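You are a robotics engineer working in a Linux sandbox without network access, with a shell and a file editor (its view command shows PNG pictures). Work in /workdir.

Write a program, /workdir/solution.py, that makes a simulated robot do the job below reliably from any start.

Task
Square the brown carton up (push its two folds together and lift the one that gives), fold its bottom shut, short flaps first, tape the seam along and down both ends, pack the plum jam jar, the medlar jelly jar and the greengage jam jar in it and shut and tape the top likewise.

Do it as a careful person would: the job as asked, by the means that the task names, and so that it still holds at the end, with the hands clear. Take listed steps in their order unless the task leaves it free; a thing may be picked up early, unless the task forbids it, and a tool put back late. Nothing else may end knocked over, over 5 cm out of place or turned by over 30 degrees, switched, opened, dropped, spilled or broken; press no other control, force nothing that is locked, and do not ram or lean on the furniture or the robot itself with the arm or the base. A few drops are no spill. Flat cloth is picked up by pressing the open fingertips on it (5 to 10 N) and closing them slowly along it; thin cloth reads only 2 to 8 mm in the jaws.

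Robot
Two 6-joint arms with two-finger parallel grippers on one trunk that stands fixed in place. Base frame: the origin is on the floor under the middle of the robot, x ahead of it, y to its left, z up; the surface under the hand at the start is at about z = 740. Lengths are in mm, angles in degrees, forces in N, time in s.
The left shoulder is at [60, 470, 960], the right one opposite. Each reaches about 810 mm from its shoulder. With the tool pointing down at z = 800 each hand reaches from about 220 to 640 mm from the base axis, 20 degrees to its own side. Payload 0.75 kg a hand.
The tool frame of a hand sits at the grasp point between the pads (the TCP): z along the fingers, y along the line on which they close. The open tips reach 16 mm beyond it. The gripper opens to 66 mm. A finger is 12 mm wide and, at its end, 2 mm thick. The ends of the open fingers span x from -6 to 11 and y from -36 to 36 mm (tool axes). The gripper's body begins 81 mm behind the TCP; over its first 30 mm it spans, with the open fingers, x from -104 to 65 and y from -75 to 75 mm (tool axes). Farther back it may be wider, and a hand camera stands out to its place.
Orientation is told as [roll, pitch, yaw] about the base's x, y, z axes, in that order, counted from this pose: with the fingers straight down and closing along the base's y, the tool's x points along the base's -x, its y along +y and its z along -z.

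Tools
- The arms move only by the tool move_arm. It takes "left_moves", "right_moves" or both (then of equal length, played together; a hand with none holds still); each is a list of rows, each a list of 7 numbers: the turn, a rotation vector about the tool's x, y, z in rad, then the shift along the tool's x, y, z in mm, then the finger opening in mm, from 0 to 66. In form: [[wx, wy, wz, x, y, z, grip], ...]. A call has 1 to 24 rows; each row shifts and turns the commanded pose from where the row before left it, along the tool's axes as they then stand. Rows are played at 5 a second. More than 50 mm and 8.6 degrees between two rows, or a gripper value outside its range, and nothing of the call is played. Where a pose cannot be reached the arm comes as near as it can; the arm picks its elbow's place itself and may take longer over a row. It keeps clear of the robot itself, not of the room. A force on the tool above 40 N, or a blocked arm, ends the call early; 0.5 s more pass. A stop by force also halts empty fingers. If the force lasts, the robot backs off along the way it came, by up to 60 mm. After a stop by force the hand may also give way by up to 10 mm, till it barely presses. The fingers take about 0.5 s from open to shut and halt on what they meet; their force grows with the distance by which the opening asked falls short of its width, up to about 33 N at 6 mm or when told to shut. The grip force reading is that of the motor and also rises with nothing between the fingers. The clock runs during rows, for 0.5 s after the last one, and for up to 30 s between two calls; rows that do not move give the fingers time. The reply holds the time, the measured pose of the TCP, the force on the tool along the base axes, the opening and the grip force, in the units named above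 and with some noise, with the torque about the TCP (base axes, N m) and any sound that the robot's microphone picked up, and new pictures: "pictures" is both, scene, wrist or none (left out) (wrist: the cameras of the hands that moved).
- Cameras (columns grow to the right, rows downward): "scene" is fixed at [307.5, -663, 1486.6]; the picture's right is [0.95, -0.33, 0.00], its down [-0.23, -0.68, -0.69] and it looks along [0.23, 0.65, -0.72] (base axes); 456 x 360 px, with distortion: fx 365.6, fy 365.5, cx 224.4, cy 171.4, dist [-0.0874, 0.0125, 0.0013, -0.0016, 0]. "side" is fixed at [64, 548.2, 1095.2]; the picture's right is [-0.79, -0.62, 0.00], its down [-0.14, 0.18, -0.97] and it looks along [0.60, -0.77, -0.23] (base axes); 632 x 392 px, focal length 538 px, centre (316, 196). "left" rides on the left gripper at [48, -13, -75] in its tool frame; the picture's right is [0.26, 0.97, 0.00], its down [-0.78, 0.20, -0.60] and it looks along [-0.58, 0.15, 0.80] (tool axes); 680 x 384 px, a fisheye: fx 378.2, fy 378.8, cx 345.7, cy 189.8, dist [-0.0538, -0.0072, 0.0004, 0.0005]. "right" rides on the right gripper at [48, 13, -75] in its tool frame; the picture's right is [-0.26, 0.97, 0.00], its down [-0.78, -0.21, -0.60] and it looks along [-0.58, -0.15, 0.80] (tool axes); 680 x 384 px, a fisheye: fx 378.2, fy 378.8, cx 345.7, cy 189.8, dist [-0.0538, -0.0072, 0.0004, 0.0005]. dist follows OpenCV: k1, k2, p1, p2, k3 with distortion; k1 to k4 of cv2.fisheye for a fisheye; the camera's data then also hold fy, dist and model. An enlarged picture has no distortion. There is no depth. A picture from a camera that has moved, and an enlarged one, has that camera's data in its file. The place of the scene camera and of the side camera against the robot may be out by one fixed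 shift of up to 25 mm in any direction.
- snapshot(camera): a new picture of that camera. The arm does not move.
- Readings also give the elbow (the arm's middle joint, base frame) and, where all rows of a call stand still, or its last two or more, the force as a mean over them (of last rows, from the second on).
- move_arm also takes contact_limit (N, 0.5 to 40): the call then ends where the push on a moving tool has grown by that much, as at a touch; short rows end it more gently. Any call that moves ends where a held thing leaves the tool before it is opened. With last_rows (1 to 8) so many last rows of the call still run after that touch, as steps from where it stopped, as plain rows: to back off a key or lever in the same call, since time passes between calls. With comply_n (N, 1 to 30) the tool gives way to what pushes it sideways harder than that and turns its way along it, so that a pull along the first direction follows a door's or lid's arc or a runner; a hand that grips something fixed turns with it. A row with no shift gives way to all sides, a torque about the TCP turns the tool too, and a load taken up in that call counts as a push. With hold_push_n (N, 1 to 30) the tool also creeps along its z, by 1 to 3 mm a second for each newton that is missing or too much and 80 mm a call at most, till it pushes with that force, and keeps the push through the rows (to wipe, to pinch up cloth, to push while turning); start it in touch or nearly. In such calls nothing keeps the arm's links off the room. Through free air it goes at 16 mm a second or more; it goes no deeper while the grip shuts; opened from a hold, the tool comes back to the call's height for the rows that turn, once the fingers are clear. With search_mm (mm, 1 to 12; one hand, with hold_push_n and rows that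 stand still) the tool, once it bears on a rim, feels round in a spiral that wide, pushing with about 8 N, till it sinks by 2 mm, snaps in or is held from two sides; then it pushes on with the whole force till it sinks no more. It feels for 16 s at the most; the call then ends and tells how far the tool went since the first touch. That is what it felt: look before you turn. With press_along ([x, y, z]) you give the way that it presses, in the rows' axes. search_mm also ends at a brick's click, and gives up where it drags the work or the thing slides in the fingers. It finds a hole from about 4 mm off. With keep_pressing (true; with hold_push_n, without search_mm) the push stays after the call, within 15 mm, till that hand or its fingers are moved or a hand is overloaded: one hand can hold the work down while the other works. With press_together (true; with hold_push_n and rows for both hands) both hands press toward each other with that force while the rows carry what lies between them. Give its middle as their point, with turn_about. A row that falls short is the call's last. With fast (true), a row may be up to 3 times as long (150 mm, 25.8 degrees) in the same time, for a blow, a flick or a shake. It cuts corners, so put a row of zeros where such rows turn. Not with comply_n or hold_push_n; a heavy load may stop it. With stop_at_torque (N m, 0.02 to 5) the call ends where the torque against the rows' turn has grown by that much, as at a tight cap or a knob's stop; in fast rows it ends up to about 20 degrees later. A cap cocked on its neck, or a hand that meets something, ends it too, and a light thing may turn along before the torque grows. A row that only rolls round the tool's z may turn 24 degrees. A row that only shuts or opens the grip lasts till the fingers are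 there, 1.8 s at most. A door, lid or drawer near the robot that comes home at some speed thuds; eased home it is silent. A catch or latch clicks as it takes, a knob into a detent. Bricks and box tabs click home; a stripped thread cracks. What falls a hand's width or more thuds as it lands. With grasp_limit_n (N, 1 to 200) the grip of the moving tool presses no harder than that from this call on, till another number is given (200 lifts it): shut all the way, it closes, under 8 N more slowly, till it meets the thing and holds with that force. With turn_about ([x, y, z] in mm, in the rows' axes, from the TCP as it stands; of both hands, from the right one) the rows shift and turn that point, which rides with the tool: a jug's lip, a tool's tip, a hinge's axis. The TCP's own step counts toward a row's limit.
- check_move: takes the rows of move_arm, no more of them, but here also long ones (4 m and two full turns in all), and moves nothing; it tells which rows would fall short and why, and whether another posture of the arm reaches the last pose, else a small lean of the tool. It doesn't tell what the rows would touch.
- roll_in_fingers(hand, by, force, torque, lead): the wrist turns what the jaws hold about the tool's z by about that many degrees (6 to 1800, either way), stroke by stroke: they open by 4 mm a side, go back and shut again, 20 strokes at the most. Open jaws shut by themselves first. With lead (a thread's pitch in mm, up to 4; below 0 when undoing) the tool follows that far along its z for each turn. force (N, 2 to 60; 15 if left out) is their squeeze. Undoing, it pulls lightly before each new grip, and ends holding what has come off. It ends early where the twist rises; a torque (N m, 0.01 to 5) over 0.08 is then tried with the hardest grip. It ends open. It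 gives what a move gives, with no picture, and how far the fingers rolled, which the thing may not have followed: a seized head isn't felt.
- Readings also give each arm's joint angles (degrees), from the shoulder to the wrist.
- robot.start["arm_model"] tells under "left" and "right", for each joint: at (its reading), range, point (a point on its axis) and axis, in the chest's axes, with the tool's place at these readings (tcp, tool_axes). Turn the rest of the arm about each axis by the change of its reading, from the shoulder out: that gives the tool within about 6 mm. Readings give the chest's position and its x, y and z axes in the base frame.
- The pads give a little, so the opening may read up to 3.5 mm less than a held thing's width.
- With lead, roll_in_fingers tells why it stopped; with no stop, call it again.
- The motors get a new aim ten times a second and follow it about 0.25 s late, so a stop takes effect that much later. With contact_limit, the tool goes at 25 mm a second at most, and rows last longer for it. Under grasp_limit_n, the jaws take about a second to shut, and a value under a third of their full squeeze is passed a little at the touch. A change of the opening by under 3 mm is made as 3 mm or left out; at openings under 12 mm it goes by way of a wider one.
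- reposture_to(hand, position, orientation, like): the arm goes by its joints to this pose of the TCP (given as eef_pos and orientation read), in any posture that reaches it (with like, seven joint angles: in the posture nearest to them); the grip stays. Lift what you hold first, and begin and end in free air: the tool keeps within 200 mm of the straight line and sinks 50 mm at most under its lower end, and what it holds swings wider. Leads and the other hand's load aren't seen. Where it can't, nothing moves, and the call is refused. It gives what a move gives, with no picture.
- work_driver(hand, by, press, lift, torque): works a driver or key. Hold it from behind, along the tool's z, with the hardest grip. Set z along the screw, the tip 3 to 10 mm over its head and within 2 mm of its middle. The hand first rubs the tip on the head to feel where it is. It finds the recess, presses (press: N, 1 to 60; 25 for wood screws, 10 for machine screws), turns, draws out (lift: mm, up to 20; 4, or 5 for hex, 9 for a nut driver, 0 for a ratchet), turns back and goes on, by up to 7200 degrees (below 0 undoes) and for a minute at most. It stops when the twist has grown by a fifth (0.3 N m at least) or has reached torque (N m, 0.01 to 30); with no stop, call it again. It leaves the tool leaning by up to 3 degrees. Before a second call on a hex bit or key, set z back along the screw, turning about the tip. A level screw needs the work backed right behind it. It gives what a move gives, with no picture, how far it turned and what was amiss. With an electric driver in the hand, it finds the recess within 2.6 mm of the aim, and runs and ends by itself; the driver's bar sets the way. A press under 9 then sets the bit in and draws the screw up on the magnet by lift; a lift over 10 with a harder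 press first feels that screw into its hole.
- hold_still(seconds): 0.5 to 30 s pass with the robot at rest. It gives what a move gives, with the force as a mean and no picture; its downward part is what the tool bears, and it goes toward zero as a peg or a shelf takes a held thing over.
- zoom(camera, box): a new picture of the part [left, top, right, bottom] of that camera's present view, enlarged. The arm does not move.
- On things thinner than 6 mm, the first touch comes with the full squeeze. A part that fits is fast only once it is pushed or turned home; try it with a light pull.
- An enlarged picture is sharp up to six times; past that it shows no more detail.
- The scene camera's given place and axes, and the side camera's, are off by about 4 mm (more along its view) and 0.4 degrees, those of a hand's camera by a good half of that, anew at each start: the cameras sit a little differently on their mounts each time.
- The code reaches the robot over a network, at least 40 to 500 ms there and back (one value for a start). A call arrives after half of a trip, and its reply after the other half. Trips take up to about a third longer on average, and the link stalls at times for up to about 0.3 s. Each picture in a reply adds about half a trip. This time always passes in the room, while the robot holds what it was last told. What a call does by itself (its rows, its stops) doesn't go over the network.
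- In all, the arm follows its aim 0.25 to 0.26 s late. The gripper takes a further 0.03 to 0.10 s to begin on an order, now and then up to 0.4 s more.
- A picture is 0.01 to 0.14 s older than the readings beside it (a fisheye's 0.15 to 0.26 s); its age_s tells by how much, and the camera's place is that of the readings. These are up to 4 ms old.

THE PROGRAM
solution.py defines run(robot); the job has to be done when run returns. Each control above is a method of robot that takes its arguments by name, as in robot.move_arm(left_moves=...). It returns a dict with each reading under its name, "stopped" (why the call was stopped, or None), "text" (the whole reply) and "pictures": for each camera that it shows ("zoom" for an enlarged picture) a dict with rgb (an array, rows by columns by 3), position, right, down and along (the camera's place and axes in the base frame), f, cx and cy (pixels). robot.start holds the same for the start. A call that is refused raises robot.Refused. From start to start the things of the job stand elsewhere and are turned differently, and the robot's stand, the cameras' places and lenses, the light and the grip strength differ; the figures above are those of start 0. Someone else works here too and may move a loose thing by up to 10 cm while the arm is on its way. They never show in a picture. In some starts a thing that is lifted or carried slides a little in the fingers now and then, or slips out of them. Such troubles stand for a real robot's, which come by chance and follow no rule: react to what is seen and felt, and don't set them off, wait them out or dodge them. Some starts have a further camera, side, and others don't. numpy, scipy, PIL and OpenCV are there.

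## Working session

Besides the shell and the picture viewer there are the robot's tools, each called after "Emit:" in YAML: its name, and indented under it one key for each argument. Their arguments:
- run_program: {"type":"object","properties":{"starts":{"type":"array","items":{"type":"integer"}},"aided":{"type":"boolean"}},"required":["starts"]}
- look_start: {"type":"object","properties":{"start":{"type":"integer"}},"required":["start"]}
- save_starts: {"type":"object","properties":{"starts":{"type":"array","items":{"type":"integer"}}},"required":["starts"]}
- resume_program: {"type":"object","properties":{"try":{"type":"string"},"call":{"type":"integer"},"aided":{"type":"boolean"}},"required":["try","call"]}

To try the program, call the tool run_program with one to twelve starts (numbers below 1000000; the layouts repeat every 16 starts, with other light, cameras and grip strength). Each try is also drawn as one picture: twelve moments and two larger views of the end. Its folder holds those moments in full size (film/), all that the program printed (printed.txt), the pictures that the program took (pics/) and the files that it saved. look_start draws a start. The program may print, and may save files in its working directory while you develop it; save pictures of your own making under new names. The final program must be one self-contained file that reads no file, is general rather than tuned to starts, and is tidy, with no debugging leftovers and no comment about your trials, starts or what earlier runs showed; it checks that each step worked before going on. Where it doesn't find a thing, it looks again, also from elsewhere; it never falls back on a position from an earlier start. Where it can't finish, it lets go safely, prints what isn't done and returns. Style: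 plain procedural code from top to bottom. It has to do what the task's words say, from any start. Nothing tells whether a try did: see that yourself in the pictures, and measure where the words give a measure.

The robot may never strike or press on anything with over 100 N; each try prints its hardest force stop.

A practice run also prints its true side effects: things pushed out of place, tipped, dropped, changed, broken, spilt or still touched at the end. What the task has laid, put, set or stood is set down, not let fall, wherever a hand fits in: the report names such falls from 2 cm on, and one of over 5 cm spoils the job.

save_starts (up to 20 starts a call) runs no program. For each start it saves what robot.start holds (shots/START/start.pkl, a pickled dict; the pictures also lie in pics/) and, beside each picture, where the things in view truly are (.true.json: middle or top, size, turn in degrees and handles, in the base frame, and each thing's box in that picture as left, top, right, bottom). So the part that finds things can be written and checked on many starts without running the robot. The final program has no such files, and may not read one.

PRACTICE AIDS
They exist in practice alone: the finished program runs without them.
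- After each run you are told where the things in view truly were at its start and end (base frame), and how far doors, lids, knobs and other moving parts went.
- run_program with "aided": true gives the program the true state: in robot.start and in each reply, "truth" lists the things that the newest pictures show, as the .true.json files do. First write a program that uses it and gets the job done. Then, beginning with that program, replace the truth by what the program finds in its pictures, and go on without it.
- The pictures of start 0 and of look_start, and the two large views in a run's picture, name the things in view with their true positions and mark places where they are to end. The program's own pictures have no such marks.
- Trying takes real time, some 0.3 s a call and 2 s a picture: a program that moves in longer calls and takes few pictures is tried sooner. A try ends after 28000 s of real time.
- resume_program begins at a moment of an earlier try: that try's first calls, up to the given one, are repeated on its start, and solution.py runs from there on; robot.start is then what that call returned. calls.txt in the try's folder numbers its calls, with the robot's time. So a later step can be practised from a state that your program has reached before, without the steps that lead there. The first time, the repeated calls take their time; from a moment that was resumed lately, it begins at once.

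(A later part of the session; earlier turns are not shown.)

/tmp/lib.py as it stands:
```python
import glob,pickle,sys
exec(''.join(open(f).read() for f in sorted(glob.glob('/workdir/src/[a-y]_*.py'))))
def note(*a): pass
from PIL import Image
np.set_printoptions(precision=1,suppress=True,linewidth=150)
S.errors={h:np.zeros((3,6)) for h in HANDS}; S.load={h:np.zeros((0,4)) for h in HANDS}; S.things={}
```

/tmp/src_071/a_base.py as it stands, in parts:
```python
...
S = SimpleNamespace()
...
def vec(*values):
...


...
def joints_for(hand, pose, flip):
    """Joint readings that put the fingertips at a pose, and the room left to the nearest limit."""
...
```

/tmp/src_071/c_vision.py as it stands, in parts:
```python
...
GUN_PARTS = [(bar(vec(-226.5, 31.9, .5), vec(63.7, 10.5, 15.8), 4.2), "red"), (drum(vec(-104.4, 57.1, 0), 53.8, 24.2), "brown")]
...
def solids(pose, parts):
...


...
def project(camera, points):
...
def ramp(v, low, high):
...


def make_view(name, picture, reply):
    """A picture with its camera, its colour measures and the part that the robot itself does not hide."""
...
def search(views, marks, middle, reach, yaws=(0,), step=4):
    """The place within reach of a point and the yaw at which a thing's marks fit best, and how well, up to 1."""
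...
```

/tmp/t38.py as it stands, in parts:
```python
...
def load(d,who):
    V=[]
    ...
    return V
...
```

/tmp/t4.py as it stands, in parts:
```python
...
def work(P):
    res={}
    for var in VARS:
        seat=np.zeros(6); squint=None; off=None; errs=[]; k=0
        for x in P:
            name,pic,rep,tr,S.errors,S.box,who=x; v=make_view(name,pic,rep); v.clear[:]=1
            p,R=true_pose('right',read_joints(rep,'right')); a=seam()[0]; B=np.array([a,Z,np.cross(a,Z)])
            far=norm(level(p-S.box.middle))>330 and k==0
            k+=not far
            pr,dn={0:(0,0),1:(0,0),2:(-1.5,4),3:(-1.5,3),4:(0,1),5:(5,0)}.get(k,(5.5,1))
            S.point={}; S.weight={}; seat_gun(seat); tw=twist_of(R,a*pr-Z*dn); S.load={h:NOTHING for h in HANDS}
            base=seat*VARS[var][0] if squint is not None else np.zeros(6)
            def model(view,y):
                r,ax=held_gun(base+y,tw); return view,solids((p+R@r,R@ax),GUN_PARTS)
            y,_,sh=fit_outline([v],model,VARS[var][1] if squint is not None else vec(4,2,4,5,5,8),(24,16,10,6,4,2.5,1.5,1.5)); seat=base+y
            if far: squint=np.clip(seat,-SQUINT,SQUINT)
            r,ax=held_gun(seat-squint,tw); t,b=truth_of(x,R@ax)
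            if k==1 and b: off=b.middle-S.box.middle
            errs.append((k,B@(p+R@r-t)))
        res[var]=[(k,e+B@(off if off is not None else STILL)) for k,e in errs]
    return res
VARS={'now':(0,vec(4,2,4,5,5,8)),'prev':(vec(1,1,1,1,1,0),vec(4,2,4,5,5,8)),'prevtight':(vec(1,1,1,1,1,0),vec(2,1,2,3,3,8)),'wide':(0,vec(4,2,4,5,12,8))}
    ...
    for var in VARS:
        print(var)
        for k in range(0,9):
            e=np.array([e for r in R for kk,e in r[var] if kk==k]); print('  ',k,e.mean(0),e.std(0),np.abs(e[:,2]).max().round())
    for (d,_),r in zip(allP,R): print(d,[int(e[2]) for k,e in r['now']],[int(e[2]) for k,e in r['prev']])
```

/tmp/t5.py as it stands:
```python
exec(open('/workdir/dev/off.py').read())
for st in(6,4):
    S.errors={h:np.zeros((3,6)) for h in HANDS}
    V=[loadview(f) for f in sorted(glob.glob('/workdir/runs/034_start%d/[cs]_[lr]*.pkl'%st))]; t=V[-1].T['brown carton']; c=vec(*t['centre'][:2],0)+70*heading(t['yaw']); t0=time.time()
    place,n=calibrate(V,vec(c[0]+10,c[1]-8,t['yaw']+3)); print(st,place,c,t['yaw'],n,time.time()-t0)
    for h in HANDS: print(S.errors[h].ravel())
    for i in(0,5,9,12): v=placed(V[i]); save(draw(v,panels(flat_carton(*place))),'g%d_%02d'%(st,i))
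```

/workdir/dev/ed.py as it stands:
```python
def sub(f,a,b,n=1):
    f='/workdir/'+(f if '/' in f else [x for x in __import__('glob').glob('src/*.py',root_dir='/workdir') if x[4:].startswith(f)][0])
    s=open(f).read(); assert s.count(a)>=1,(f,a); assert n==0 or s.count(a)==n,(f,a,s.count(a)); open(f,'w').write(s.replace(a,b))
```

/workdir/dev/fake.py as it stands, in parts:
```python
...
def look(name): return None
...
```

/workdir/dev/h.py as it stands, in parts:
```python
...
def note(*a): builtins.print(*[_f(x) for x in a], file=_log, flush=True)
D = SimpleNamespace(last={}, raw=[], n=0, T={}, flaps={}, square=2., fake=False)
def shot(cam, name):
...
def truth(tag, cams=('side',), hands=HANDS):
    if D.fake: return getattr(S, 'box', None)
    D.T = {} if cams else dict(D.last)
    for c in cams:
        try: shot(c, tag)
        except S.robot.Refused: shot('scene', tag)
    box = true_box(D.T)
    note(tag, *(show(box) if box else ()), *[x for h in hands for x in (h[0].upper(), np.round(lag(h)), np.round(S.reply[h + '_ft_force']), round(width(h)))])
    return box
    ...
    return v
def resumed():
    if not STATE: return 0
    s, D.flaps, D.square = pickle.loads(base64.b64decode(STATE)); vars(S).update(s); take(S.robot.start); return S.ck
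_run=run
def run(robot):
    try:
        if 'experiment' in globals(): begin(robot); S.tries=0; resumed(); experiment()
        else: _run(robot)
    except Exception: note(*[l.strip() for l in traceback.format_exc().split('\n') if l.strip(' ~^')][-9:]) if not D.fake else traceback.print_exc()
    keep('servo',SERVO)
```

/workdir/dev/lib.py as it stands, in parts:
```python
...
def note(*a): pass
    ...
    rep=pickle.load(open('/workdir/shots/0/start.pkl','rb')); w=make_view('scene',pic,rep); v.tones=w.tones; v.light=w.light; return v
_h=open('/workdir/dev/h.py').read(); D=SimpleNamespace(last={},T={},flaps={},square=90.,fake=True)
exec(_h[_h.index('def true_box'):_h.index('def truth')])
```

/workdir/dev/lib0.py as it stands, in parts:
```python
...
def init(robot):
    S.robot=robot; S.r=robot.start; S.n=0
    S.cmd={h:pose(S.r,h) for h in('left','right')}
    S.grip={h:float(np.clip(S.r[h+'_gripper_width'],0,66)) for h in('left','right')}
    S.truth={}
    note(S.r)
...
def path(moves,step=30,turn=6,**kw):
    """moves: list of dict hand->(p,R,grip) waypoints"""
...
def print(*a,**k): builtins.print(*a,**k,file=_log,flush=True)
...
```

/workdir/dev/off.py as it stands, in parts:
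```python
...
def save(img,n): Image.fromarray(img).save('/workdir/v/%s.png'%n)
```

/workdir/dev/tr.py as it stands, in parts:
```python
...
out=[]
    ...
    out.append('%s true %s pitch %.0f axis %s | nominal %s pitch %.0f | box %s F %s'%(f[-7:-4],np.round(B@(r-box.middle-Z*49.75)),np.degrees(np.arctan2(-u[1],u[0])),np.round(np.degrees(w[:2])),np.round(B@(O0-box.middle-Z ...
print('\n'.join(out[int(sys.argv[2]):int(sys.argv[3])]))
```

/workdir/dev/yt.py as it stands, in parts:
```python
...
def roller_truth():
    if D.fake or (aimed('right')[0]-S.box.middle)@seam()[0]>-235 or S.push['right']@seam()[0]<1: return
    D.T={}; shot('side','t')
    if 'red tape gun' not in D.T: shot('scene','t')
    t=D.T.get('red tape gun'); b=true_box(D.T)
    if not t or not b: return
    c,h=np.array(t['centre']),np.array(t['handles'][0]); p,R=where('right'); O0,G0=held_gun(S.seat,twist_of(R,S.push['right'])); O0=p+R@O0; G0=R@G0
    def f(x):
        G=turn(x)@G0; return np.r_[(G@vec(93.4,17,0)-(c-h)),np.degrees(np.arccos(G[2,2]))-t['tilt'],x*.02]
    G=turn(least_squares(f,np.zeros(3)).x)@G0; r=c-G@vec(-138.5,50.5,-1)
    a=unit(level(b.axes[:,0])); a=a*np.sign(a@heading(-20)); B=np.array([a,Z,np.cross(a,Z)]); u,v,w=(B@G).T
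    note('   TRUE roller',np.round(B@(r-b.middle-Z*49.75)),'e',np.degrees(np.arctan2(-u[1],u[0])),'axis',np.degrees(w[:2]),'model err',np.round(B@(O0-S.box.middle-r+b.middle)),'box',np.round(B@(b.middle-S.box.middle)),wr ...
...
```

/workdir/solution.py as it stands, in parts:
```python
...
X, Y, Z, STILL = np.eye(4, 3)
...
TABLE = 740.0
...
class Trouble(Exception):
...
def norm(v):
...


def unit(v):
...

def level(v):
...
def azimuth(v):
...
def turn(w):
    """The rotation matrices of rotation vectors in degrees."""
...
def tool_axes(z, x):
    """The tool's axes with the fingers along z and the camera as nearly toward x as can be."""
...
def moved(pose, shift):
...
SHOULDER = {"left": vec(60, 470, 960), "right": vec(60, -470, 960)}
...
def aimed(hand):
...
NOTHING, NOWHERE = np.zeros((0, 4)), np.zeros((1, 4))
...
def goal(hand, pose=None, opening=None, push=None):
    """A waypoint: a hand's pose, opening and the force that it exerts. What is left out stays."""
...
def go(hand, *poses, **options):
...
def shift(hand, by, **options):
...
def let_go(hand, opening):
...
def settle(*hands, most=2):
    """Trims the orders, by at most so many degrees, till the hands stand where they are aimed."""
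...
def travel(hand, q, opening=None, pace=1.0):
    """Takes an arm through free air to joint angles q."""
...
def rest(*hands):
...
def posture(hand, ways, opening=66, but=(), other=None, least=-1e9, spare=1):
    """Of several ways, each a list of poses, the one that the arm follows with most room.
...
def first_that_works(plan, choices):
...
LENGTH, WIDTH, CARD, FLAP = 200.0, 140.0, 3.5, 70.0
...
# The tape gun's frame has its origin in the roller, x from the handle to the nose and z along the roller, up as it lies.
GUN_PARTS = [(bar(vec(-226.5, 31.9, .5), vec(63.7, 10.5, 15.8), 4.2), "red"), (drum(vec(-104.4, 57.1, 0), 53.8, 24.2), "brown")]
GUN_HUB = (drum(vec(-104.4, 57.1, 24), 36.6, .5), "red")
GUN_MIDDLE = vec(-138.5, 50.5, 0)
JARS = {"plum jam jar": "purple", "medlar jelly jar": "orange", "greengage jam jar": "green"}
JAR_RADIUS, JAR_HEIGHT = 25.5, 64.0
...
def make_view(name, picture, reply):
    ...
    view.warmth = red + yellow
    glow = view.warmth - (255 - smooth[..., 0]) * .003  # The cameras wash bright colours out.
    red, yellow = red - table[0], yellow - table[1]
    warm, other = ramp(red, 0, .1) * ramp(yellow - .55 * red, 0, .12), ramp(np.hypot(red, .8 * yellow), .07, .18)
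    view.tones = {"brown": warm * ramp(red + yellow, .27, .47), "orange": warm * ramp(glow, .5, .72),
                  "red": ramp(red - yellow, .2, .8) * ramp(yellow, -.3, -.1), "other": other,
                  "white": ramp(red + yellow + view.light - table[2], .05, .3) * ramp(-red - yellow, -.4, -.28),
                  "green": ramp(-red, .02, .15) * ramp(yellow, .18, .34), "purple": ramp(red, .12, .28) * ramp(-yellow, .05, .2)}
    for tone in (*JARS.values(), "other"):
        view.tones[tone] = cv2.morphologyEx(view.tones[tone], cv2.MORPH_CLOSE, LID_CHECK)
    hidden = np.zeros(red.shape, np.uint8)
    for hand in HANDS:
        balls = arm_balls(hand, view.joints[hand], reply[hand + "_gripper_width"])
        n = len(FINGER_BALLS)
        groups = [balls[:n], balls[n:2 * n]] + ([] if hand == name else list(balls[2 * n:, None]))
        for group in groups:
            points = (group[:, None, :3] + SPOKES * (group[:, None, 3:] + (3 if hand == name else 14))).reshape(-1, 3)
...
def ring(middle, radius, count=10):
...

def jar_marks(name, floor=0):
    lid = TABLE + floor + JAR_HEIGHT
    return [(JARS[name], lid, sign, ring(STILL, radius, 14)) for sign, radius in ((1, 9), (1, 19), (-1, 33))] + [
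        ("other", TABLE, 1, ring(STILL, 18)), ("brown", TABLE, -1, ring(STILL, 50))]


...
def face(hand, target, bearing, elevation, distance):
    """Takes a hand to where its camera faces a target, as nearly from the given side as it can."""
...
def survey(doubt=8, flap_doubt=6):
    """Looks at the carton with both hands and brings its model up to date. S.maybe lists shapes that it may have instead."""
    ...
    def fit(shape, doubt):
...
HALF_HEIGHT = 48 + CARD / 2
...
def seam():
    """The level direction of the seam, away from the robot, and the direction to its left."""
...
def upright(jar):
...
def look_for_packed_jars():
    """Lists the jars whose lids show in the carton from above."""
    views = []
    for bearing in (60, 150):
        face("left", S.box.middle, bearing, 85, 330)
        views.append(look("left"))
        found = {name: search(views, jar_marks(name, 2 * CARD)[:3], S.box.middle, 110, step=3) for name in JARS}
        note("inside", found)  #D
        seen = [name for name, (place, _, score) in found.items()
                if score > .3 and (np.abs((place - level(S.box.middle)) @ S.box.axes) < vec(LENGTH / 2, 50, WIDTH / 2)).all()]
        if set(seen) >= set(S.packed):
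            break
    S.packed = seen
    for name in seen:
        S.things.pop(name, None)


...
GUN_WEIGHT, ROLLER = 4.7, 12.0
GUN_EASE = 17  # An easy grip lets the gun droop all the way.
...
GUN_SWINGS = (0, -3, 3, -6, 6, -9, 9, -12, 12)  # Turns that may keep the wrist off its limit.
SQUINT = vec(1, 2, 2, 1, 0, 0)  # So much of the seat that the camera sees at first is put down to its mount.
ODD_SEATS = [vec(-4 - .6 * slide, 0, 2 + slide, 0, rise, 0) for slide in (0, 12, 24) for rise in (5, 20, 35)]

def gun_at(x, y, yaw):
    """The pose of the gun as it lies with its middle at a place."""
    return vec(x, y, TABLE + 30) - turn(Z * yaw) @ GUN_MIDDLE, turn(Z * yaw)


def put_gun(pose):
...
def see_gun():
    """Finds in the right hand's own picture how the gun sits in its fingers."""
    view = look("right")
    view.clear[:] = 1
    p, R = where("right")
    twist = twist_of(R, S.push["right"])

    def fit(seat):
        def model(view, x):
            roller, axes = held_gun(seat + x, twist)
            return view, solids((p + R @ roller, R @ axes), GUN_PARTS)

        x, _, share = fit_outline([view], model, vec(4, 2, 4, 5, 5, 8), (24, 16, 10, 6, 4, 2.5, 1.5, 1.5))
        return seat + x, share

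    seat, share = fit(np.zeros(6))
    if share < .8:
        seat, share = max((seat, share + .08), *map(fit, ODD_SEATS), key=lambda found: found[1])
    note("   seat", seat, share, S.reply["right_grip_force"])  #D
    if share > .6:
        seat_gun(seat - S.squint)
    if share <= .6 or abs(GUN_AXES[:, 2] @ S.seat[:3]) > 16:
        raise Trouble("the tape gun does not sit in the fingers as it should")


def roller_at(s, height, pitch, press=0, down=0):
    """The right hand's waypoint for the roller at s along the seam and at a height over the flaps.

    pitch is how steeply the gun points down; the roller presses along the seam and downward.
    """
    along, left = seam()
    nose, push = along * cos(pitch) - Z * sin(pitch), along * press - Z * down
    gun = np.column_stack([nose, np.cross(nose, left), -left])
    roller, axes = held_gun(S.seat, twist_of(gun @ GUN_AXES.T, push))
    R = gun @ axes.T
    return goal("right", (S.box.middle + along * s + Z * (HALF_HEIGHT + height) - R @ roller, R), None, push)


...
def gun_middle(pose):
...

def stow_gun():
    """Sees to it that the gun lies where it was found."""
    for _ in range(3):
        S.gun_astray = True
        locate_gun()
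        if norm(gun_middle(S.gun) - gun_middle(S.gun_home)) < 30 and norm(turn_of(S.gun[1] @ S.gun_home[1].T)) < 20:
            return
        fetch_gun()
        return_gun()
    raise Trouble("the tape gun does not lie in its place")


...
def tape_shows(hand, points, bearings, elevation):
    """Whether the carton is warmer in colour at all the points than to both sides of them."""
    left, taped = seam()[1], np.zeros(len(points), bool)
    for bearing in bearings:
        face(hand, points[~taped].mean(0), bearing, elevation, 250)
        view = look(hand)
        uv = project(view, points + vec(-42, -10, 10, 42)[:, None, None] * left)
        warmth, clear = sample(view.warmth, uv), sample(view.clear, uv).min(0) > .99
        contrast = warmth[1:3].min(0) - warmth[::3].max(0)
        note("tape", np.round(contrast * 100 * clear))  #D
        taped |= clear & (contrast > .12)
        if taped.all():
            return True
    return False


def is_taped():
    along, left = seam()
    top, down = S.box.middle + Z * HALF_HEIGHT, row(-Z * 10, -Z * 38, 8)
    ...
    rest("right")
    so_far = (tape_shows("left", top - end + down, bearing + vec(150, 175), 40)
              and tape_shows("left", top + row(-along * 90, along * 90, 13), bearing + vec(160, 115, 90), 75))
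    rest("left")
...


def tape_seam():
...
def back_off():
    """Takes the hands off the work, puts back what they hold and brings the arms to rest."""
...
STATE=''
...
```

View /workdir/v/a.png

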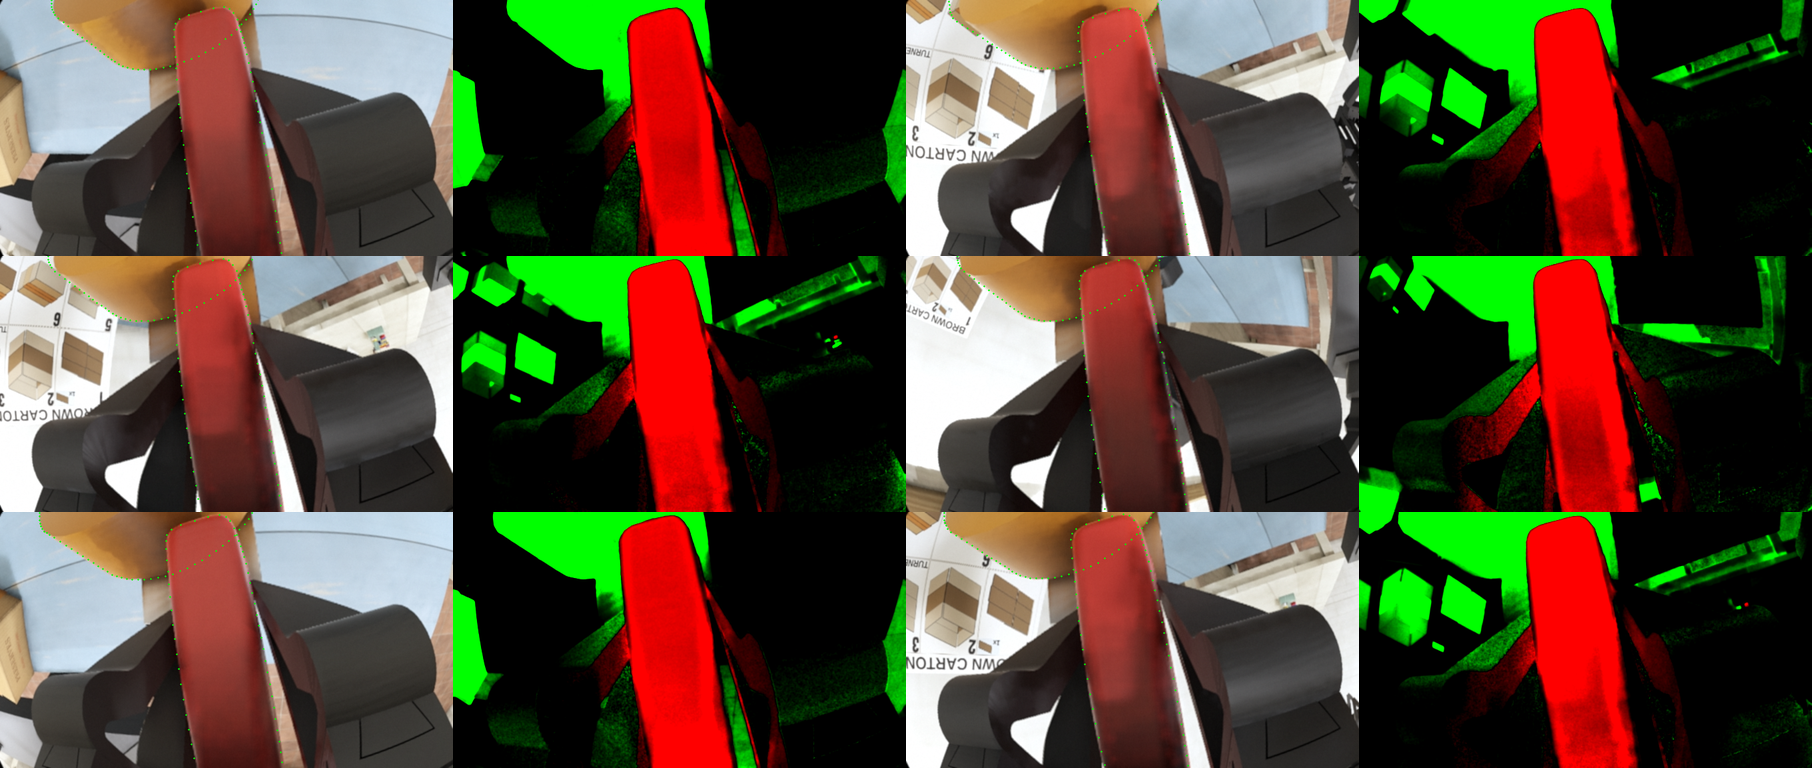

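```bash
cd /workdir; python3 - <<'E'
s=open('/tmp/t4.py').read()
s=s.replace("solids((p+R@r,R@ax),GUN_PARTS)","solids((p+R@r,R@ax),[GUN_PARTS[0],(GUN_PARTS[1][0],VARS[var][2])])")
s=s.replace("v.clear[:]=1","v.clear[:]=1; v.tones['mix']=(v.tones['brown']+v.tones['orange'])/2; v.tones['w']=v.tones['brown']*ramp(v.warmth,.5,1.1)")
i=s.index("VARS={"); j=s.index("\n",i)
s=s[:i]+"K=vec(1,1,1,1,1,0); VARS={'now':(K,vec(3,1.5,3,3,3,8),'orange'),'prev':(K,vec(3,1.5,3,3,3,8),'w'),'mix':(K,vec(3,1.5,3,3,3,8),'mix')}"+s[j:]
s=s.replace("print('  ',k,e.mean(0),e.std(0),np.abs(e[:,2]).max().round())","print(k,'%.0f/%.1f/%.0f'%(e[:,2].mean(),e[:,2].std(),np.abs(e[:,2]).max()),end='  ')").replace("    for (d,_),r in zip(allP,R): print","    if 0: print").replace("print(var)","print('\\n',var)")
open('/tmp/t5.py','w').write(s)
E
python3 /tmp/t5.py
```

```text
 now
0 1/3.0/6  1 4/7.2/31  2 3/3.1/10  3 -1/2.1/5  4 -4/2.2/8  5 -5/3.3/13  6 -10/9.2/39  7 -9/10.2/39  8 -7/11.2/42  
 prev
0 1/3.1/6  1 4/7.2/30  2 3/3.7/11  3 -1/2.6/8  4 -4/2.2/7  5 -5/3.2/13  6 -10/9.1/39  7 -9/10.2/39  8 -7/11.2/42  
 mix
0 1/3.1/6  1 3/4.4/12  2 3/3.5/11  3 -1/2.1/5  4 -4/2.1/8  5 -5/3.1/11  6 -10/9.2/38  7 -9/10.3/39  8 -7/11.2/41  
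```

```bash
cd /workdir; for s in 0 6 9 13 17 20 27; do echo -n "$s: "; python3 dev/tr.py 071_start$s 0 40 | awk '{print}' | python3 -c "
import sys,re
prev=None;out=[]
for l in sys.stdin:
    m=re.search(r'true \[ *(\S+)\. +(\S+)\. +(\S+)\.\] pitch (\d+).*box \[ *(\S+)\. +(\S+)\. +(\S+)\.\]',l)
    if not m: continue
    s=float(m[1]); k='F' if 125<s<150 else 'T' if 55<s<125 else 'M' if -95<s<-30 else None
    if k: out.append(('| ' if k=='F' else '')+'%s%s,%s'%(k,m[5],m[7]))
print(' '.join(out))"; done; grep -h "^held" runs/071_start0/log.txt | sed 's/sq.* L/L/' | cut -c1-100
```

```text
0: | F2,-2 T5,-15 M4,-14 | F2,-2 T2,0 M2,-3 | F2,-2 T5,-0 M5,0 | F3,-1 T9,1 M9,1
6: | F3,-8 T3,-7 M3,-9
9: | F-4,1 T-4,1 M-4,0 | F-3,1 T-1,3 M-1,3 | F-3,1 T1,2 M1,2
13: | F0,-1 T-0,-0 M-1,-3 | F0,-2 T2,-0 M2,-0 | F2,-3 T2,-3 M3,-3 | F2,-3 T2,-3 M2,-3 | F2,-3 T2,-3 M2,-3
17: | F0,3 T0,3 M-0,2 | F0,2 T1,3 M1,3
20: | F7,-4 T7,-4 M7,-4 | F8,-4 T9,0 M9,-2 | F7,-3 T9,1 M9,-1 | F6,-4 T9,-3 M9,-3
27: | F-3,3 T-4,9 M-4,5 T-1,5 M-1,5
held C (373 -111 859) yaw -27 up (-0 0 -57) L (-1 -0 2) (-3 3 22) 24 R (2 2 3) (3 0 -4) 22
held C (362 -109 859) yaw -27 up (-0 0 -57) L (-0 -0 1) (-2 2 23) 24 R (1 1 3) (-1 -1 -4) 22
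held C (363 -117 790) yaw 152 up (-0 0 57) L (0 0 1) (-6 10 26) 24 R (1 2 2) (3 2 -4) 22
held C (368 -123 790) yaw 152 up (-0 0 57) L (-1 -2 3) (0 -3 19) 24 R (-1 1 -2) (-2 -1 -3) 22
```

```bash
cd /workdir; cat > /tmp/t6.py <<'E'
exec(open('/workdir/dev/lib.py').read())
ims=[]
for f in sorted(glob.glob('/workdir/runs/071_start6/v*.pkl'))[98:]:
    name,pic,rep,tr,S.errors,S.box,who=pickle.load(open(f,'rb'))
    t=[t for t in tr or [] if 'gun' in t['name']]
    if t and f[-7:-4] in('099','103','115','126','131','166','174','179'):
        t=t[0]; print(f[-7:-4],who,t['centre'],t['handles'],t['yaw'],t['size'],t['box'] if 'box' in t else list(t))
        v=make_view(name,pic,rep); u=project(v,np.array(t['centre'])).astype(int); im=np.pad(v.rgb,((200,200),(200,200),(0,0)))[u[1]+60:u[1]+340,u[0]+60:u[0]+340]; ims.append(im)
Image.fromarray(np.hstack(ims)).save('/workdir/v/a.png')
E
python3 /tmp/t6.py
```

```text
126 survey [326.0, -181.0, 767.0] [[252.0, -121.0, 761.0]] -28.0 [307.0, 125.0, 58.0] ['name', 'centre', 'size', 'yaw', 'tilt', 'foot_top_z', 'handles']
131 survey [322.0, -183.0, 767.0] [[263.0, -109.0, 761.0]] -41.0 [307.0, 125.0, 58.0] ['name', 'centre', 'size', 'yaw', 'tilt', 'foot_top_z', 'handles']
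166 survey [224.0, -313.0, 767.0] [[206.0, -220.0, 761.0]] -69.0 [307.0, 125.0, 58.0] ['name', 'centre', 'size', 'yaw', 'tilt', 'foot_top_z', 'handles']
174 survey [224.0, -313.0, 767.0] [[206.0, -220.0, 761.0]] -69.0 [307.0, 125.0, 58.0] ['name', 'centre', 'size', 'yaw', 'tilt', 'foot_top_z', 'handles']
179 locate_gun [224.0, -313.0, 767.0] [[206.0, -220.0, 761.0]] -69.0 [307.0, 125.0, 58.0] ['name', 'centre', 'size', 'yaw', 'tilt', 'foot_top_z', 'handles']
```

View /workdir/v/a.png

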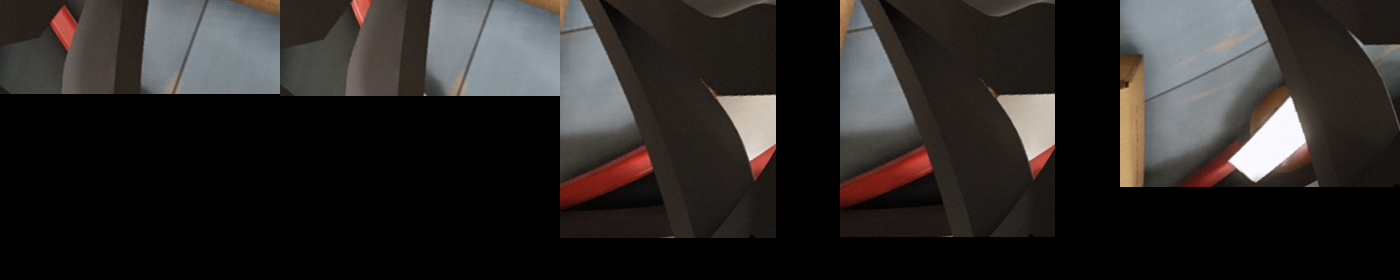

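```bash
cd /workdir; cat > /tmp/e.py <<'E'
exec(open('/workdir/dev/ed.py').read())
# chequered lids, tape tone
sub('c_','''    for tone in (*JARS.values(), "other"):''','''    view.tones["tape"] = (view.tones["brown"] + view.tones["orange"]) / 2
    view.tones["chequered"] = ramp(cv2.blur(np.abs(view.light - cv2.blur(view.light, (9, 9))), (11, 11)), .03, .07)
    for tone in (*JARS.values(), "other"):''')
sub('c_','''53.8, 24.2), "brown")]''','''53.8, 24.2), "tape")]''')
sub('c_','''def jar_marks(name, floor=0):
    lid = TABLE + floor + JAR_HEIGHT
    return [(JARS[name], lid, sign, ring(STILL, radius, 14)) for sign, radius in ((1, 9), (1, 19), (-1, 33))] + [
        ("other", TABLE, 1, ring(STILL, 18)), ("brown", TABLE, -1, ring(STILL, 50))]
''','''def jar_marks(name):
    return [(JARS[name], TABLE + JAR_HEIGHT, sign, ring(STILL, radius, 14)) for sign, radius in ((1, 9), (1, 19), (-1, 33))] + [
        ("other", TABLE, 1, ring(STILL, 18)), ("brown", TABLE, -1, ring(STILL, 50))]


def packed_jar_marks(name):
    return [(tone, TABLE + 2 * CARD + JAR_HEIGHT, 1, ring(STILL, radius, 14)) for tone in (JARS[name], "chequered") for radius in (9, 19)]
''')
sub('g_','jar_marks(name, 2 * CARD)[:3]','packed_jar_marks(name)')
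sub('g_','if score > .3 and (np.abs','if score > .55 and (np.abs')
# seat
sub('h_','''vec(4, 2, 4, 5, 5, 8), (24''','''vec(3, 1.5, 3, 3.5, 3.5, 8), (24''')
sub('h_','seat, share = fit(np.zeros(6))','seat, share = fit((S.seat + S.squint) * vec(1, 1, 1, 1, 1, 0))')
sub('h_','''    return goal("right", (S.box.middle + along * s + Z * (HALF_HEIGHT + height) - R @ roller, R), None, push)''','''    spot = S.box.middle + along * s + Z * (HALF_HEIGHT + height) + left * np.interp(pitch, (25, 90), GUN_VEER)
    return goal("right", (spot - R @ roller, R), None, push)''')
sub('h_','''SQUINT = ''','''GUN_VEER = (5, -3)  # Makes up for how the gun's weight bends the hand, with the gun low and upright.
SQUINT = ''')
sub('h_','points[~taped].mean(0), bearing, elevation, 250','points[~taped][:7].mean(0), bearing, elevation, 270')
sub('h_','bearing + vec(160, 115, 90), 75','bearing + vec(160, 160, 115, 90), 75')
# tail carry
sub('h_','''def stow_gun():''','''def tail_pose(gun, side, lean=0, droop=0):
    """The fingertips round the tail of a gun that is tipped up on its nose by droop. side is that of the hand's camera."""
    nose, across = unit(level(gun[1][:, 0])), unit(level(gun[1][:, 1]))
    pivot = level(gun[0] + gun[1] @ vec(8, 32, 0)) + Z * TABLE + turn(np.cross(Z, nose) * droop) @ (Z * 22 - nose * 281)
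    axes = turn(across * lean) @ tool_axes(-Z, np.cross(across, Z) * side)
    return pivot + axes[:, 2] * 13, axes


def carry_gun_home():
    """Lifts the gun by its tail till it hangs, whichever side lay up, and lays it down in its place."""
    def plan(choice):
        side, lean, swing = choice
        grasp, home = tail_pose(S.gun, side, lean), gun_at(*gun_middle(S.gun_home)[:2], azimuth(S.gun_home[1][:, 0]) + swing, D.side)
        out = level(grasp[0] - SHOULDER["right"])
        hang = level(SHOULDER["right"]) + unit(out) * np.clip(norm(out), 300, 440) + Z * (TABLE + 310), tail_pose(S.gun, side)[1]
        down = [moved(tail_pose(home, side, 0, 90), Z * 35)] + [tail_pose(home, side, 0, droop) for droop in range(90, -1, -10)]
        return (posture("right", [[moved(grasp, Z * 90), grasp, hang]], 44, but=["gun"], least=0, spare=4)[1], grasp, hang,
                posture("right", [down], 22, but=["gun"], least=0, spare=4)[1], down, home)

    rest("left")
    choices = [(side, lean, swing) for lean in (0, 20, -20, 40, -40) for side in (1, -1) for swing in (0, 15, -15)]
    _, (first, grasp, hang, second, down, home) = first_that_works(plan, choices)
    travel("right", first, 44)
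    go("right", moved(grasp, Z * 50))
    settle("right")
    go("right", grasp, speed=10)
    settle("right")
    take_hold("right", "tape gun", GUN_EASE)
    del S.things["gun"]
    S.weight["right"], S.load["right"], S.hanging = GUN_WEIGHT, NOWHERE, True
    go("right", moved(grasp, Z * 100), hang, speed=10)
    truth("hang"); note(D.T.get("red tape gun"), width("right"))  #D
    S.load["right"] = np.array([(0, 0, z, radius) for z, radius in ((50, 20), (100, 20), (155, 75), (230, 45))], float)
    travel("right", second, pace=.5)
    settle("right")
    truth("hang"); note(D.T.get("red tape gun"), width("right"))  #D
    go("right", down[1], speed=6)
    S.weight["right"] = 0
    go("right", *down[2:], speed=10)
    settle("right")
    let_go("right", 44)
    shift("right", Z * 100)
    put_gun(home)


def stow_gun():''')
sub('h_','''def gun_at(x, y, yaw):
    """The pose of the gun as it lies with its middle at a place."""
    return vec(x, y, TABLE + 30) - turn(Z * yaw) @ GUN_MIDDLE, turn(Z * yaw)
''','''def gun_at(x, y, yaw, side=1):
    """The pose of the gun as it lies with its middle at a place, on its plate (side 1) or on its roll (side -1)."""
    axes = turn(Z * yaw) @ turn(X * 90 * (1 - side)) @ turn(Y * 2 * (1 - side))
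    return vec(x, y, TABLE + 28.5 + 1.5 * side) - axes @ GUN_MIDDLE, axes
''')
E
python3 /tmp/e.py
cat > dev/mk.py <<'E'
"""python3 dev/mk.py EXP1,EXP2 [runs/X/ck_name.pkl[:function] ...] : builds the dev solution.py, prints the resume calls"""
import sys,glob,pickle,base64,os,re
src=''.join(open(f).read() for f in sorted(glob.glob('/workdir/src/[a-y]_*.py')))
state={}
for a in sys.argv[2:]:
    f,_,fn=a.partition(':'); s=pickle.load(open(f,'rb')); t=s[0]['reply']['time_s']; pickle.dump(s,open('/tmp/ck.pkl','wb')); s[0].pop('reply'); state[round(t,1)]=base64.b64encode(pickle.dumps(s)).decode(),fn
    d=os.path.dirname(f); c=[l.split()[0] for l in open(d+'/calls.txt') if abs(float(l.split()[1])-t)<.06]; print('resume',os.path.basename(d),c)
open('/workdir/solution.py','w').write(src+open('/workdir/dev/h.py').read()+'STATE=%r\n'%state+''.join(open('/workdir/dev/%s.py'%f).read() for f in sys.argv[1].split(',')))
E
python3 - <<'E'
s=open('/workdir/dev/h.py').read()
s=s.replace("pickle.loads(base64.b64decode(STATE))","pickle.loads(base64.b64decode(my_state()[0]))")
s=s.replace("def resumed():","def my_state(): return STATE[min(STATE,key=lambda t:abs(t-S.robot.start['time_s']))]\ndef resumed():")
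s=s.replace("        if 'experiment' in globals(): begin","        S.robot=robot\n        if STATE and my_state()[1]: globals()['experiment']=globals()[my_state()[1]]\n        if 'experiment' in globals(): begin")
s=s.replace("fake=False)","fake=False, side=1, dense=False)")
s=s.replace("            shot(c, tag)","            shot(c, tag)")
open('/workdir/dev/h.py','w').write(s)
s=open('/workdir/dev/yt.py').read()
s=s.replace("    if D.fake or (aimed('right')[0]-S.box.middle)@seam()[0]>-235 or S.push['right']@seam()[0]<1: return\n    D.T={}; shot('side','t')\n    if 'red tape gun' not in D.T: shot('scene','t')","    if D.fake or not D.dense or (aimed('right')[0]-S.box.middle)@seam()[0]<-30: return\n    D.T={t['name']:t for t in S.robot.snapshot(camera='scene')['truth']}\n    if 'red tape gun' not in D.T: D.T.update({t['name']:t for t in S.robot.snapshot(camera='right')['truth']})")
open('/workdir/dev/yt.py','w').write(s)
E
cat > dev/z1.py <<'E'
def flip():
    locate_gun(); home=S.gun_home
    D.side=-1; carry_gun_home()
    for b,e,d in((150,72,320),(200,72,420),(110,72,480)): face('right',gun_middle(S.gun),b,e,d); look('right')
    t=D.last.get('red tape gun'); note(t)
    if not D.fake:
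        c,h=np.array(t['centre']),np.array(t['handles'][0]); side=1 if t['tilt']<90 else -1
        put_gun(gun_at(c[0]-4,c[1],azimuth(c-h)-side*10.3,side))
    D.side=1; carry_gun_home(); locate_gun()
def corner():
    D.dense=True
    for k in range(3):
        S.tries=0
        try: tape_seam()
        except Trouble as e: note('TROUBLE',str(e)); back_off(); survey()
E
python3 dev/mk.py yt,z1 runs/071_start0/ck_2.pkl:flip; cat >> dev/yt.py <<'E'
    if STATE:
        global locate_gun, fit_gun
        def locate_gun(): S.gun_home=S.gun_home or S.gun
        def fit_gun(v,p,y,*a): return S.gun,1
        global take_hold
        def take_hold(h,t,*a): S.held[h]=t
        global width
        def width(h): return 50
E
python3 dev/mk.py yt,z1 runs/071_start0/ck_2.pkl:flip; python3 dev/fake.py 2>&1 | tail -20 | cut -c1-200
python3 - <<'E'
exec(open('/workdir/dev/lib.py').read())
o,A=gun_at(326,-181,-28,-1); print(o+A@vec(-231.9,33.5,0))
E
```

```text
resume 071_start0 ['124']
resume 071_start0 ['124']
Traceback (most recent call last):
  File "solution.py", line 2311, in run
  File "solution.py", line 2342, in flip
  File "solution.py", line 2021, in carry_gun_home
  File "solution.py", line 520, in first_that_works
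Trouble: the arm has no room or reach for a step

[ 251.7 -122.2  760.5]
```

```bash
cd /workdir; cat > /tmp/t7.py <<'E'
exec(open('/workdir/dev/lib.py').read())
s=pickle.load(open('/workdir/runs/071_start0/ck_2.pkl','rb'))[0]; vars(S).update(s)
print(gun_middle(S.gun),azimuth(S.gun[1][:,0]))
for side in (1,-1):
    for d in (0,30,60,90):
        p=tail_pose(S.gun,side,0,d); q,room=joints_for('right',p,1); print(side,d,p[0],q,round(room))
E
python3 /tmp/t7.py
```

```text
[ 536. -484.  770.] 7.999999999999994
1 0 [ 405.4 -521.   749. ] [-10.2  23.8 120.8   4.1  35.2 162.5] 12
1 30 [ 453.6 -514.3  886.6] [ -8.2  13.3 103.3   4.1  63.2 164.6] 10
1 60 [ 563.4 -498.8  981.4] [ -5.   30.1  58.1   4.1  91.6 167.8] 7
1 90 [ 705.4 -478.9 1008. ] [ -2.5  53.3  17.2   4.1 109.3 170.3] -93
-1 0 [ 405.4 -521.   749. ] [-10.   24.4 119.7   4.1  35.7 -17.2] 33
-1 30 [ 453.6 -514.3  886.6] [ -8.   14.1 102.1   4.1  63.6 -15.2] 56
-1 60 [ 563.4 -498.8  981.4] [ -4.9  31.3  55.9   4.1  92.5 -12.1] 34
-1 90 [ 705.4 -478.9 1008. ] [ -2.4  53.4  17.2   4.1 109.1  -9.6] -97
```

```bash
cd /workdir; cat > /tmp/e.py <<'E'
exec(open('/workdir/dev/ed.py').read())
sub('h_','''    axes = turn(across * lean) @ tool_axes(-Z''','''    axes = turn(np.cross(nose, Z) * (lean + droop * .6)) @ tool_axes(-Z''')
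E
python3 /tmp/e.py; python3 dev/mk.py yt,z1 runs/071_start0/ck_2.pkl:flip; python3 dev/fake.py 2>&1 | tail -20 | cut -c1-200;  python3 dev/mk.py yt,z1 runs/071_start23/ck_6.pkl:corner runs/071_start0/ck_2.pkl:flip
```

```text
resume 071_start0 ['124']
None 50
None 50
None
None 50
None 50

resume 071_start23 ['438']
resume 071_start0 ['124']
```

Emit:
resume_program:
  try: "071_start0"
  call: 124
  aided: true

```text
start 0: the program ran to its end; ended at 327 s after 68 calls; force stops 0; side effects: none; picture: runs/072_start0/film.png
truly, at the start (base frame, mm): brown carton middle [497.0, -119.0, 742.0], turned -86.0 degrees; plum jam jar middle [435.0, 91.0, 772.0], turned 158.0 degrees; brown carton inside top [455.0, -122.0, 813.0], turned -86.0 degrees; medlar jelly jar middle [532.0, 63.0, 772.0], turned 121.0 degrees; greengage jam jar middle [642.0, 91.0, 772.0], turned 161.0 degrees; brown carton left bottom flap middle [415.0, -94.0, 748.0], turned to 0.0 degrees (shut 90.0, open 0.0); brown carton front bottom flap middle [413.0, -125.0, 742.0], turned to 0.0 degrees (shut 90.0, open 0.0); brown carton back bottom flap middle [423.0, -264.0, 751.0], turned to 0.0 degrees (shut 90.0, open 0.0); brown carton left wall middle [495.0, -89.0, 748.0], turned to 2.0 degrees (shut 90.0, open 0.0); brown carton right bottom flap middle [429.0, -294.0, 744.0], turned to -0.0 degrees (shut 90.0, open 0.0); brown carton back wall middle [507.0, -258.0, 751.0], turned to 178.0 degrees (shut 90.0, open 0.0); brown carton right wall middle [509.0, -288.0, 744.0], turned to 2.0 degrees (shut 90.0, open 0.0); brown carton left top flap middle [574.0, -83.0, 748.0], turned to 0.0 degrees (shut 90.0, open 0.0); brown carton front top flap middle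 [580.0, -112.0, 742.0], turned to 0.0 degrees (shut 90.0, open 0.0); brown carton back top flap middle [591.0, -252.0, 751.0], turned to 0.0 degrees (shut 90.0, open 0.0)
truly, at the end (base frame, mm): brown carton middle [497.0, -119.0, 742.0], turned -86.0 degrees; plum jam jar middle [598.0, 400.0, 772.0], turned -156.0 degrees; brown carton inside top [455.0, -122.0, 813.0], turned -86.0 degrees; medlar jelly jar middle [504.0, 399.0, 772.0], turned 151.0 degrees; greengage jam jar middle [554.0, 317.0, 772.0], turned -139.0 degrees; red tape gun middle [540.0, -490.0, 769.0], turned 11.0 degrees; brown carton right wall middle [509.0, -288.0, 744.0], turned to 2.0 degrees (shut 90.0, open 0.0); brown carton right bottom flap middle [429.0, -294.0, 744.0], turned to -0.0 degrees (shut 90.0, open 0.0); brown carton back wall middle [507.0, -258.0, 751.0], turned to 178.0 degrees (shut 90.0, open 0.0); brown carton back bottom flap middle [423.0, -264.0, 751.0], turned to 0.0 degrees (shut 90.0, open 0.0); brown carton right top flap middle [589.0, -282.0, 744.0], turned to -0.0 degrees (shut 90.0, open 0.0); brown carton back top flap middle [591.0, -252.0, 751.0], turned to 0.0 degrees (shut 90.0, open 0.0); brown carton front bottom flap middle [413.0, -125.0, 742.0], turned to 0.0 degrees (shut 90.0, open 0.0); brown carton front top flap middle [580.0, -112.0, 742.0], turned to 0.0 degrees (shut 90.0, open 0.0); brown carton left wall middle [495.0, -89.0, 748.0], turned to 2.0 degrees (shut 90.0, open 0.0); brown carton left bottom flap middle [415.0, -94.0, 748.0], turned to 0.0 degrees (shut 90.0, open 0.0)
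truly, parts that move: brown carton left bottom flap turns from 90 (shut) to 0 (open) degrees: 0 at the start, 0 to 0 on the way, 0 at the end; brown carton front bottom flap turns from 90 (shut) to 0 (open) degrees: 0 at the start, 0 to 0 on the way, 0 at the end; brown carton back bottom flap turns from 90 (shut) to 0 (open) degrees: 0 at the start, 0 to 0 on the way, 0 at the end; brown carton left wall turns from 90 (shut) to 0 (open) degrees: 2 at the start, 2 to 2 on the way, 2 at the end; brown carton right bottom flap turns from 90 (shut) to 0 (open) degrees: -0 at the start, -0 to -0 on the way, -0 at the end; brown carton back wall turns from 90 (shut) to 0 (open) degrees: 178 at the start, 178 to 178 on the way, 178 at the end; brown carton right wall turns from 90 (shut) to 0 (open) degrees: 2 at the start, 2 to 2 on the way, 2 at the end; brown carton left top flap turns from 90 (shut) to 0 (open) degrees: 0 at the start, 0 to 0 on the way, 0 at the end
```

Emit:
resume_program:
  try: "071_start23"
  call: 438
  aided: true

```text
start 23: the program ran to its end; ended at 1549 s after 333 calls; force stops 0; side effects: none; picture: runs/073_start23/film.png
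truly, at the start (base frame, mm): plum jam jar middle [353.0, 208.0, 772.0], turned -123.0 degrees; brown carton inside top [455.0, -174.0, 813.0], turned -118.0 degrees; medlar jelly jar middle [597.0, -11.0, 772.0], turned 117.0 degrees; greengage jam jar middle [318.0, 62.0, 772.0], turned 75.0 degrees; brown carton back bottom flap middle [352.0, -278.0, 751.0], turned to 0.0 degrees (shut 90.0, open 0.0); brown carton front bottom flap middle [418.0, -155.0, 742.0], turned to 0.0 degrees (shut 90.0, open 0.0); brown carton left bottom flap middle [436.0, -130.0, 748.0], turned to 0.0 degrees (shut 90.0, open 0.0); brown carton right bottom flap middle [342.0, -307.0, 744.0], turned to -0.0 degrees (shut 90.0, open 0.0); brown carton back wall middle [426.0, -318.0, 751.0], turned to 178.0 degrees (shut 90.0, open 0.0); brown carton left wall middle [506.0, -168.0, 748.0], turned to 2.0 degrees (shut 90.0, open 0.0); brown carton back top flap middle [500.0, -357.0, 751.0], turned to 0.0 degrees (shut 90.0, open 0.0); brown carton left top flap middle [577.0, -205.0, 748.0], turned to 0.0 degrees (shut 90.0, open 0.0); brown carton front top flap middle [566.0, -234.0, 742.0], turned to 0.0 degrees (shut 90.0, open 0.0)
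truly, at the end (base frame, mm): brown carton middle [331.0, -172.0, 859.0], turned -27.0 degrees; plum jam jar middle [589.0, 407.0, 772.0], turned -76.0 degrees; brown carton inside top [364.0, -108.0, 901.0], turned -27.0 degrees; medlar jelly jar middle [546.0, 318.0, 772.0], turned -123.0 degrees; greengage jam jar middle [502.0, 401.0, 772.0], turned 120.0 degrees; brown carton front bottom flap middle [347.0, -140.0, 907.0], turned to 90.2 degrees (shut 90.0, open 0.0); brown carton back bottom flap middle [380.0, -76.0, 907.0], turned to 90.3 degrees (shut 90.0, open 0.0); brown carton left bottom flap middle [305.0, -79.0, 903.0], turned to 90.0 degrees (shut 90.0, open 0.0); brown carton right bottom flap middle [423.0, -138.0, 903.0], turned to 90.0 degrees (shut 90.0, open 0.0); brown carton back wall middle [396.0, -44.0, 859.0], turned to 90.3 degrees (shut 90.0, open 0.0); brown carton left wall middle [273.0, -62.0, 859.0], turned to 89.7 degrees (shut 90.0, open 0.0); brown carton right wall middle [455.0, -154.0, 859.0], turned to 89.7 degrees (shut 90.0, open 0.0); brown carton front top flap middle [332.0, -172.0, 775.0], turned to 1.2 degrees (shut 90.0, open 0.0); brown carton left top flap middle [273.0, -62.0, 779.0], turned to -0.0 degrees (shut 90.0, open 0.0); brown carton back top flap middle [396.0, -45.0, 775.0], turned to 0.7 degrees (shut 90.0, open 0.0)
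truly, parts that move: brown carton back bottom flap turns from 90 (shut) to 0 (open) degrees: 0 at the start, 0 to 90.5 on the way, 90.3 at the end; brown carton front bottom flap turns from 90 (shut) to 0 (open) degrees: 0 at the start, -0.1 to 90.4 on the way, 90.2 at the end; brown carton left bottom flap turns from 90 (shut) to 0 (open) degrees: 0 at the start, -4.4 to 105.3 on the way, 90 at the end; brown carton right bottom flap turns from 90 (shut) to 0 (open) degrees: -0 at the start, -0 to 107.8 on the way, 90 at the end; brown carton back wall turns from 90 (shut) to 0 (open) degrees: 178 at the start, 45 to 178 on the way, 90.3 at the end; brown carton left wall turns from 90 (shut) to 0 (open) degrees: 2 at the start, 2 to 135 on the way, 89.7 at the end; brown carton back top flap turns from 90 (shut) to 0 (open) degrees: 0 at the start, -3.6 to 9.7 on the way, 0.7 at the end; brown carton left top flap turns from 90 (shut) to 0 (open) degrees: 0 at the start, 0 to 0 on the way, -0 at the end
```

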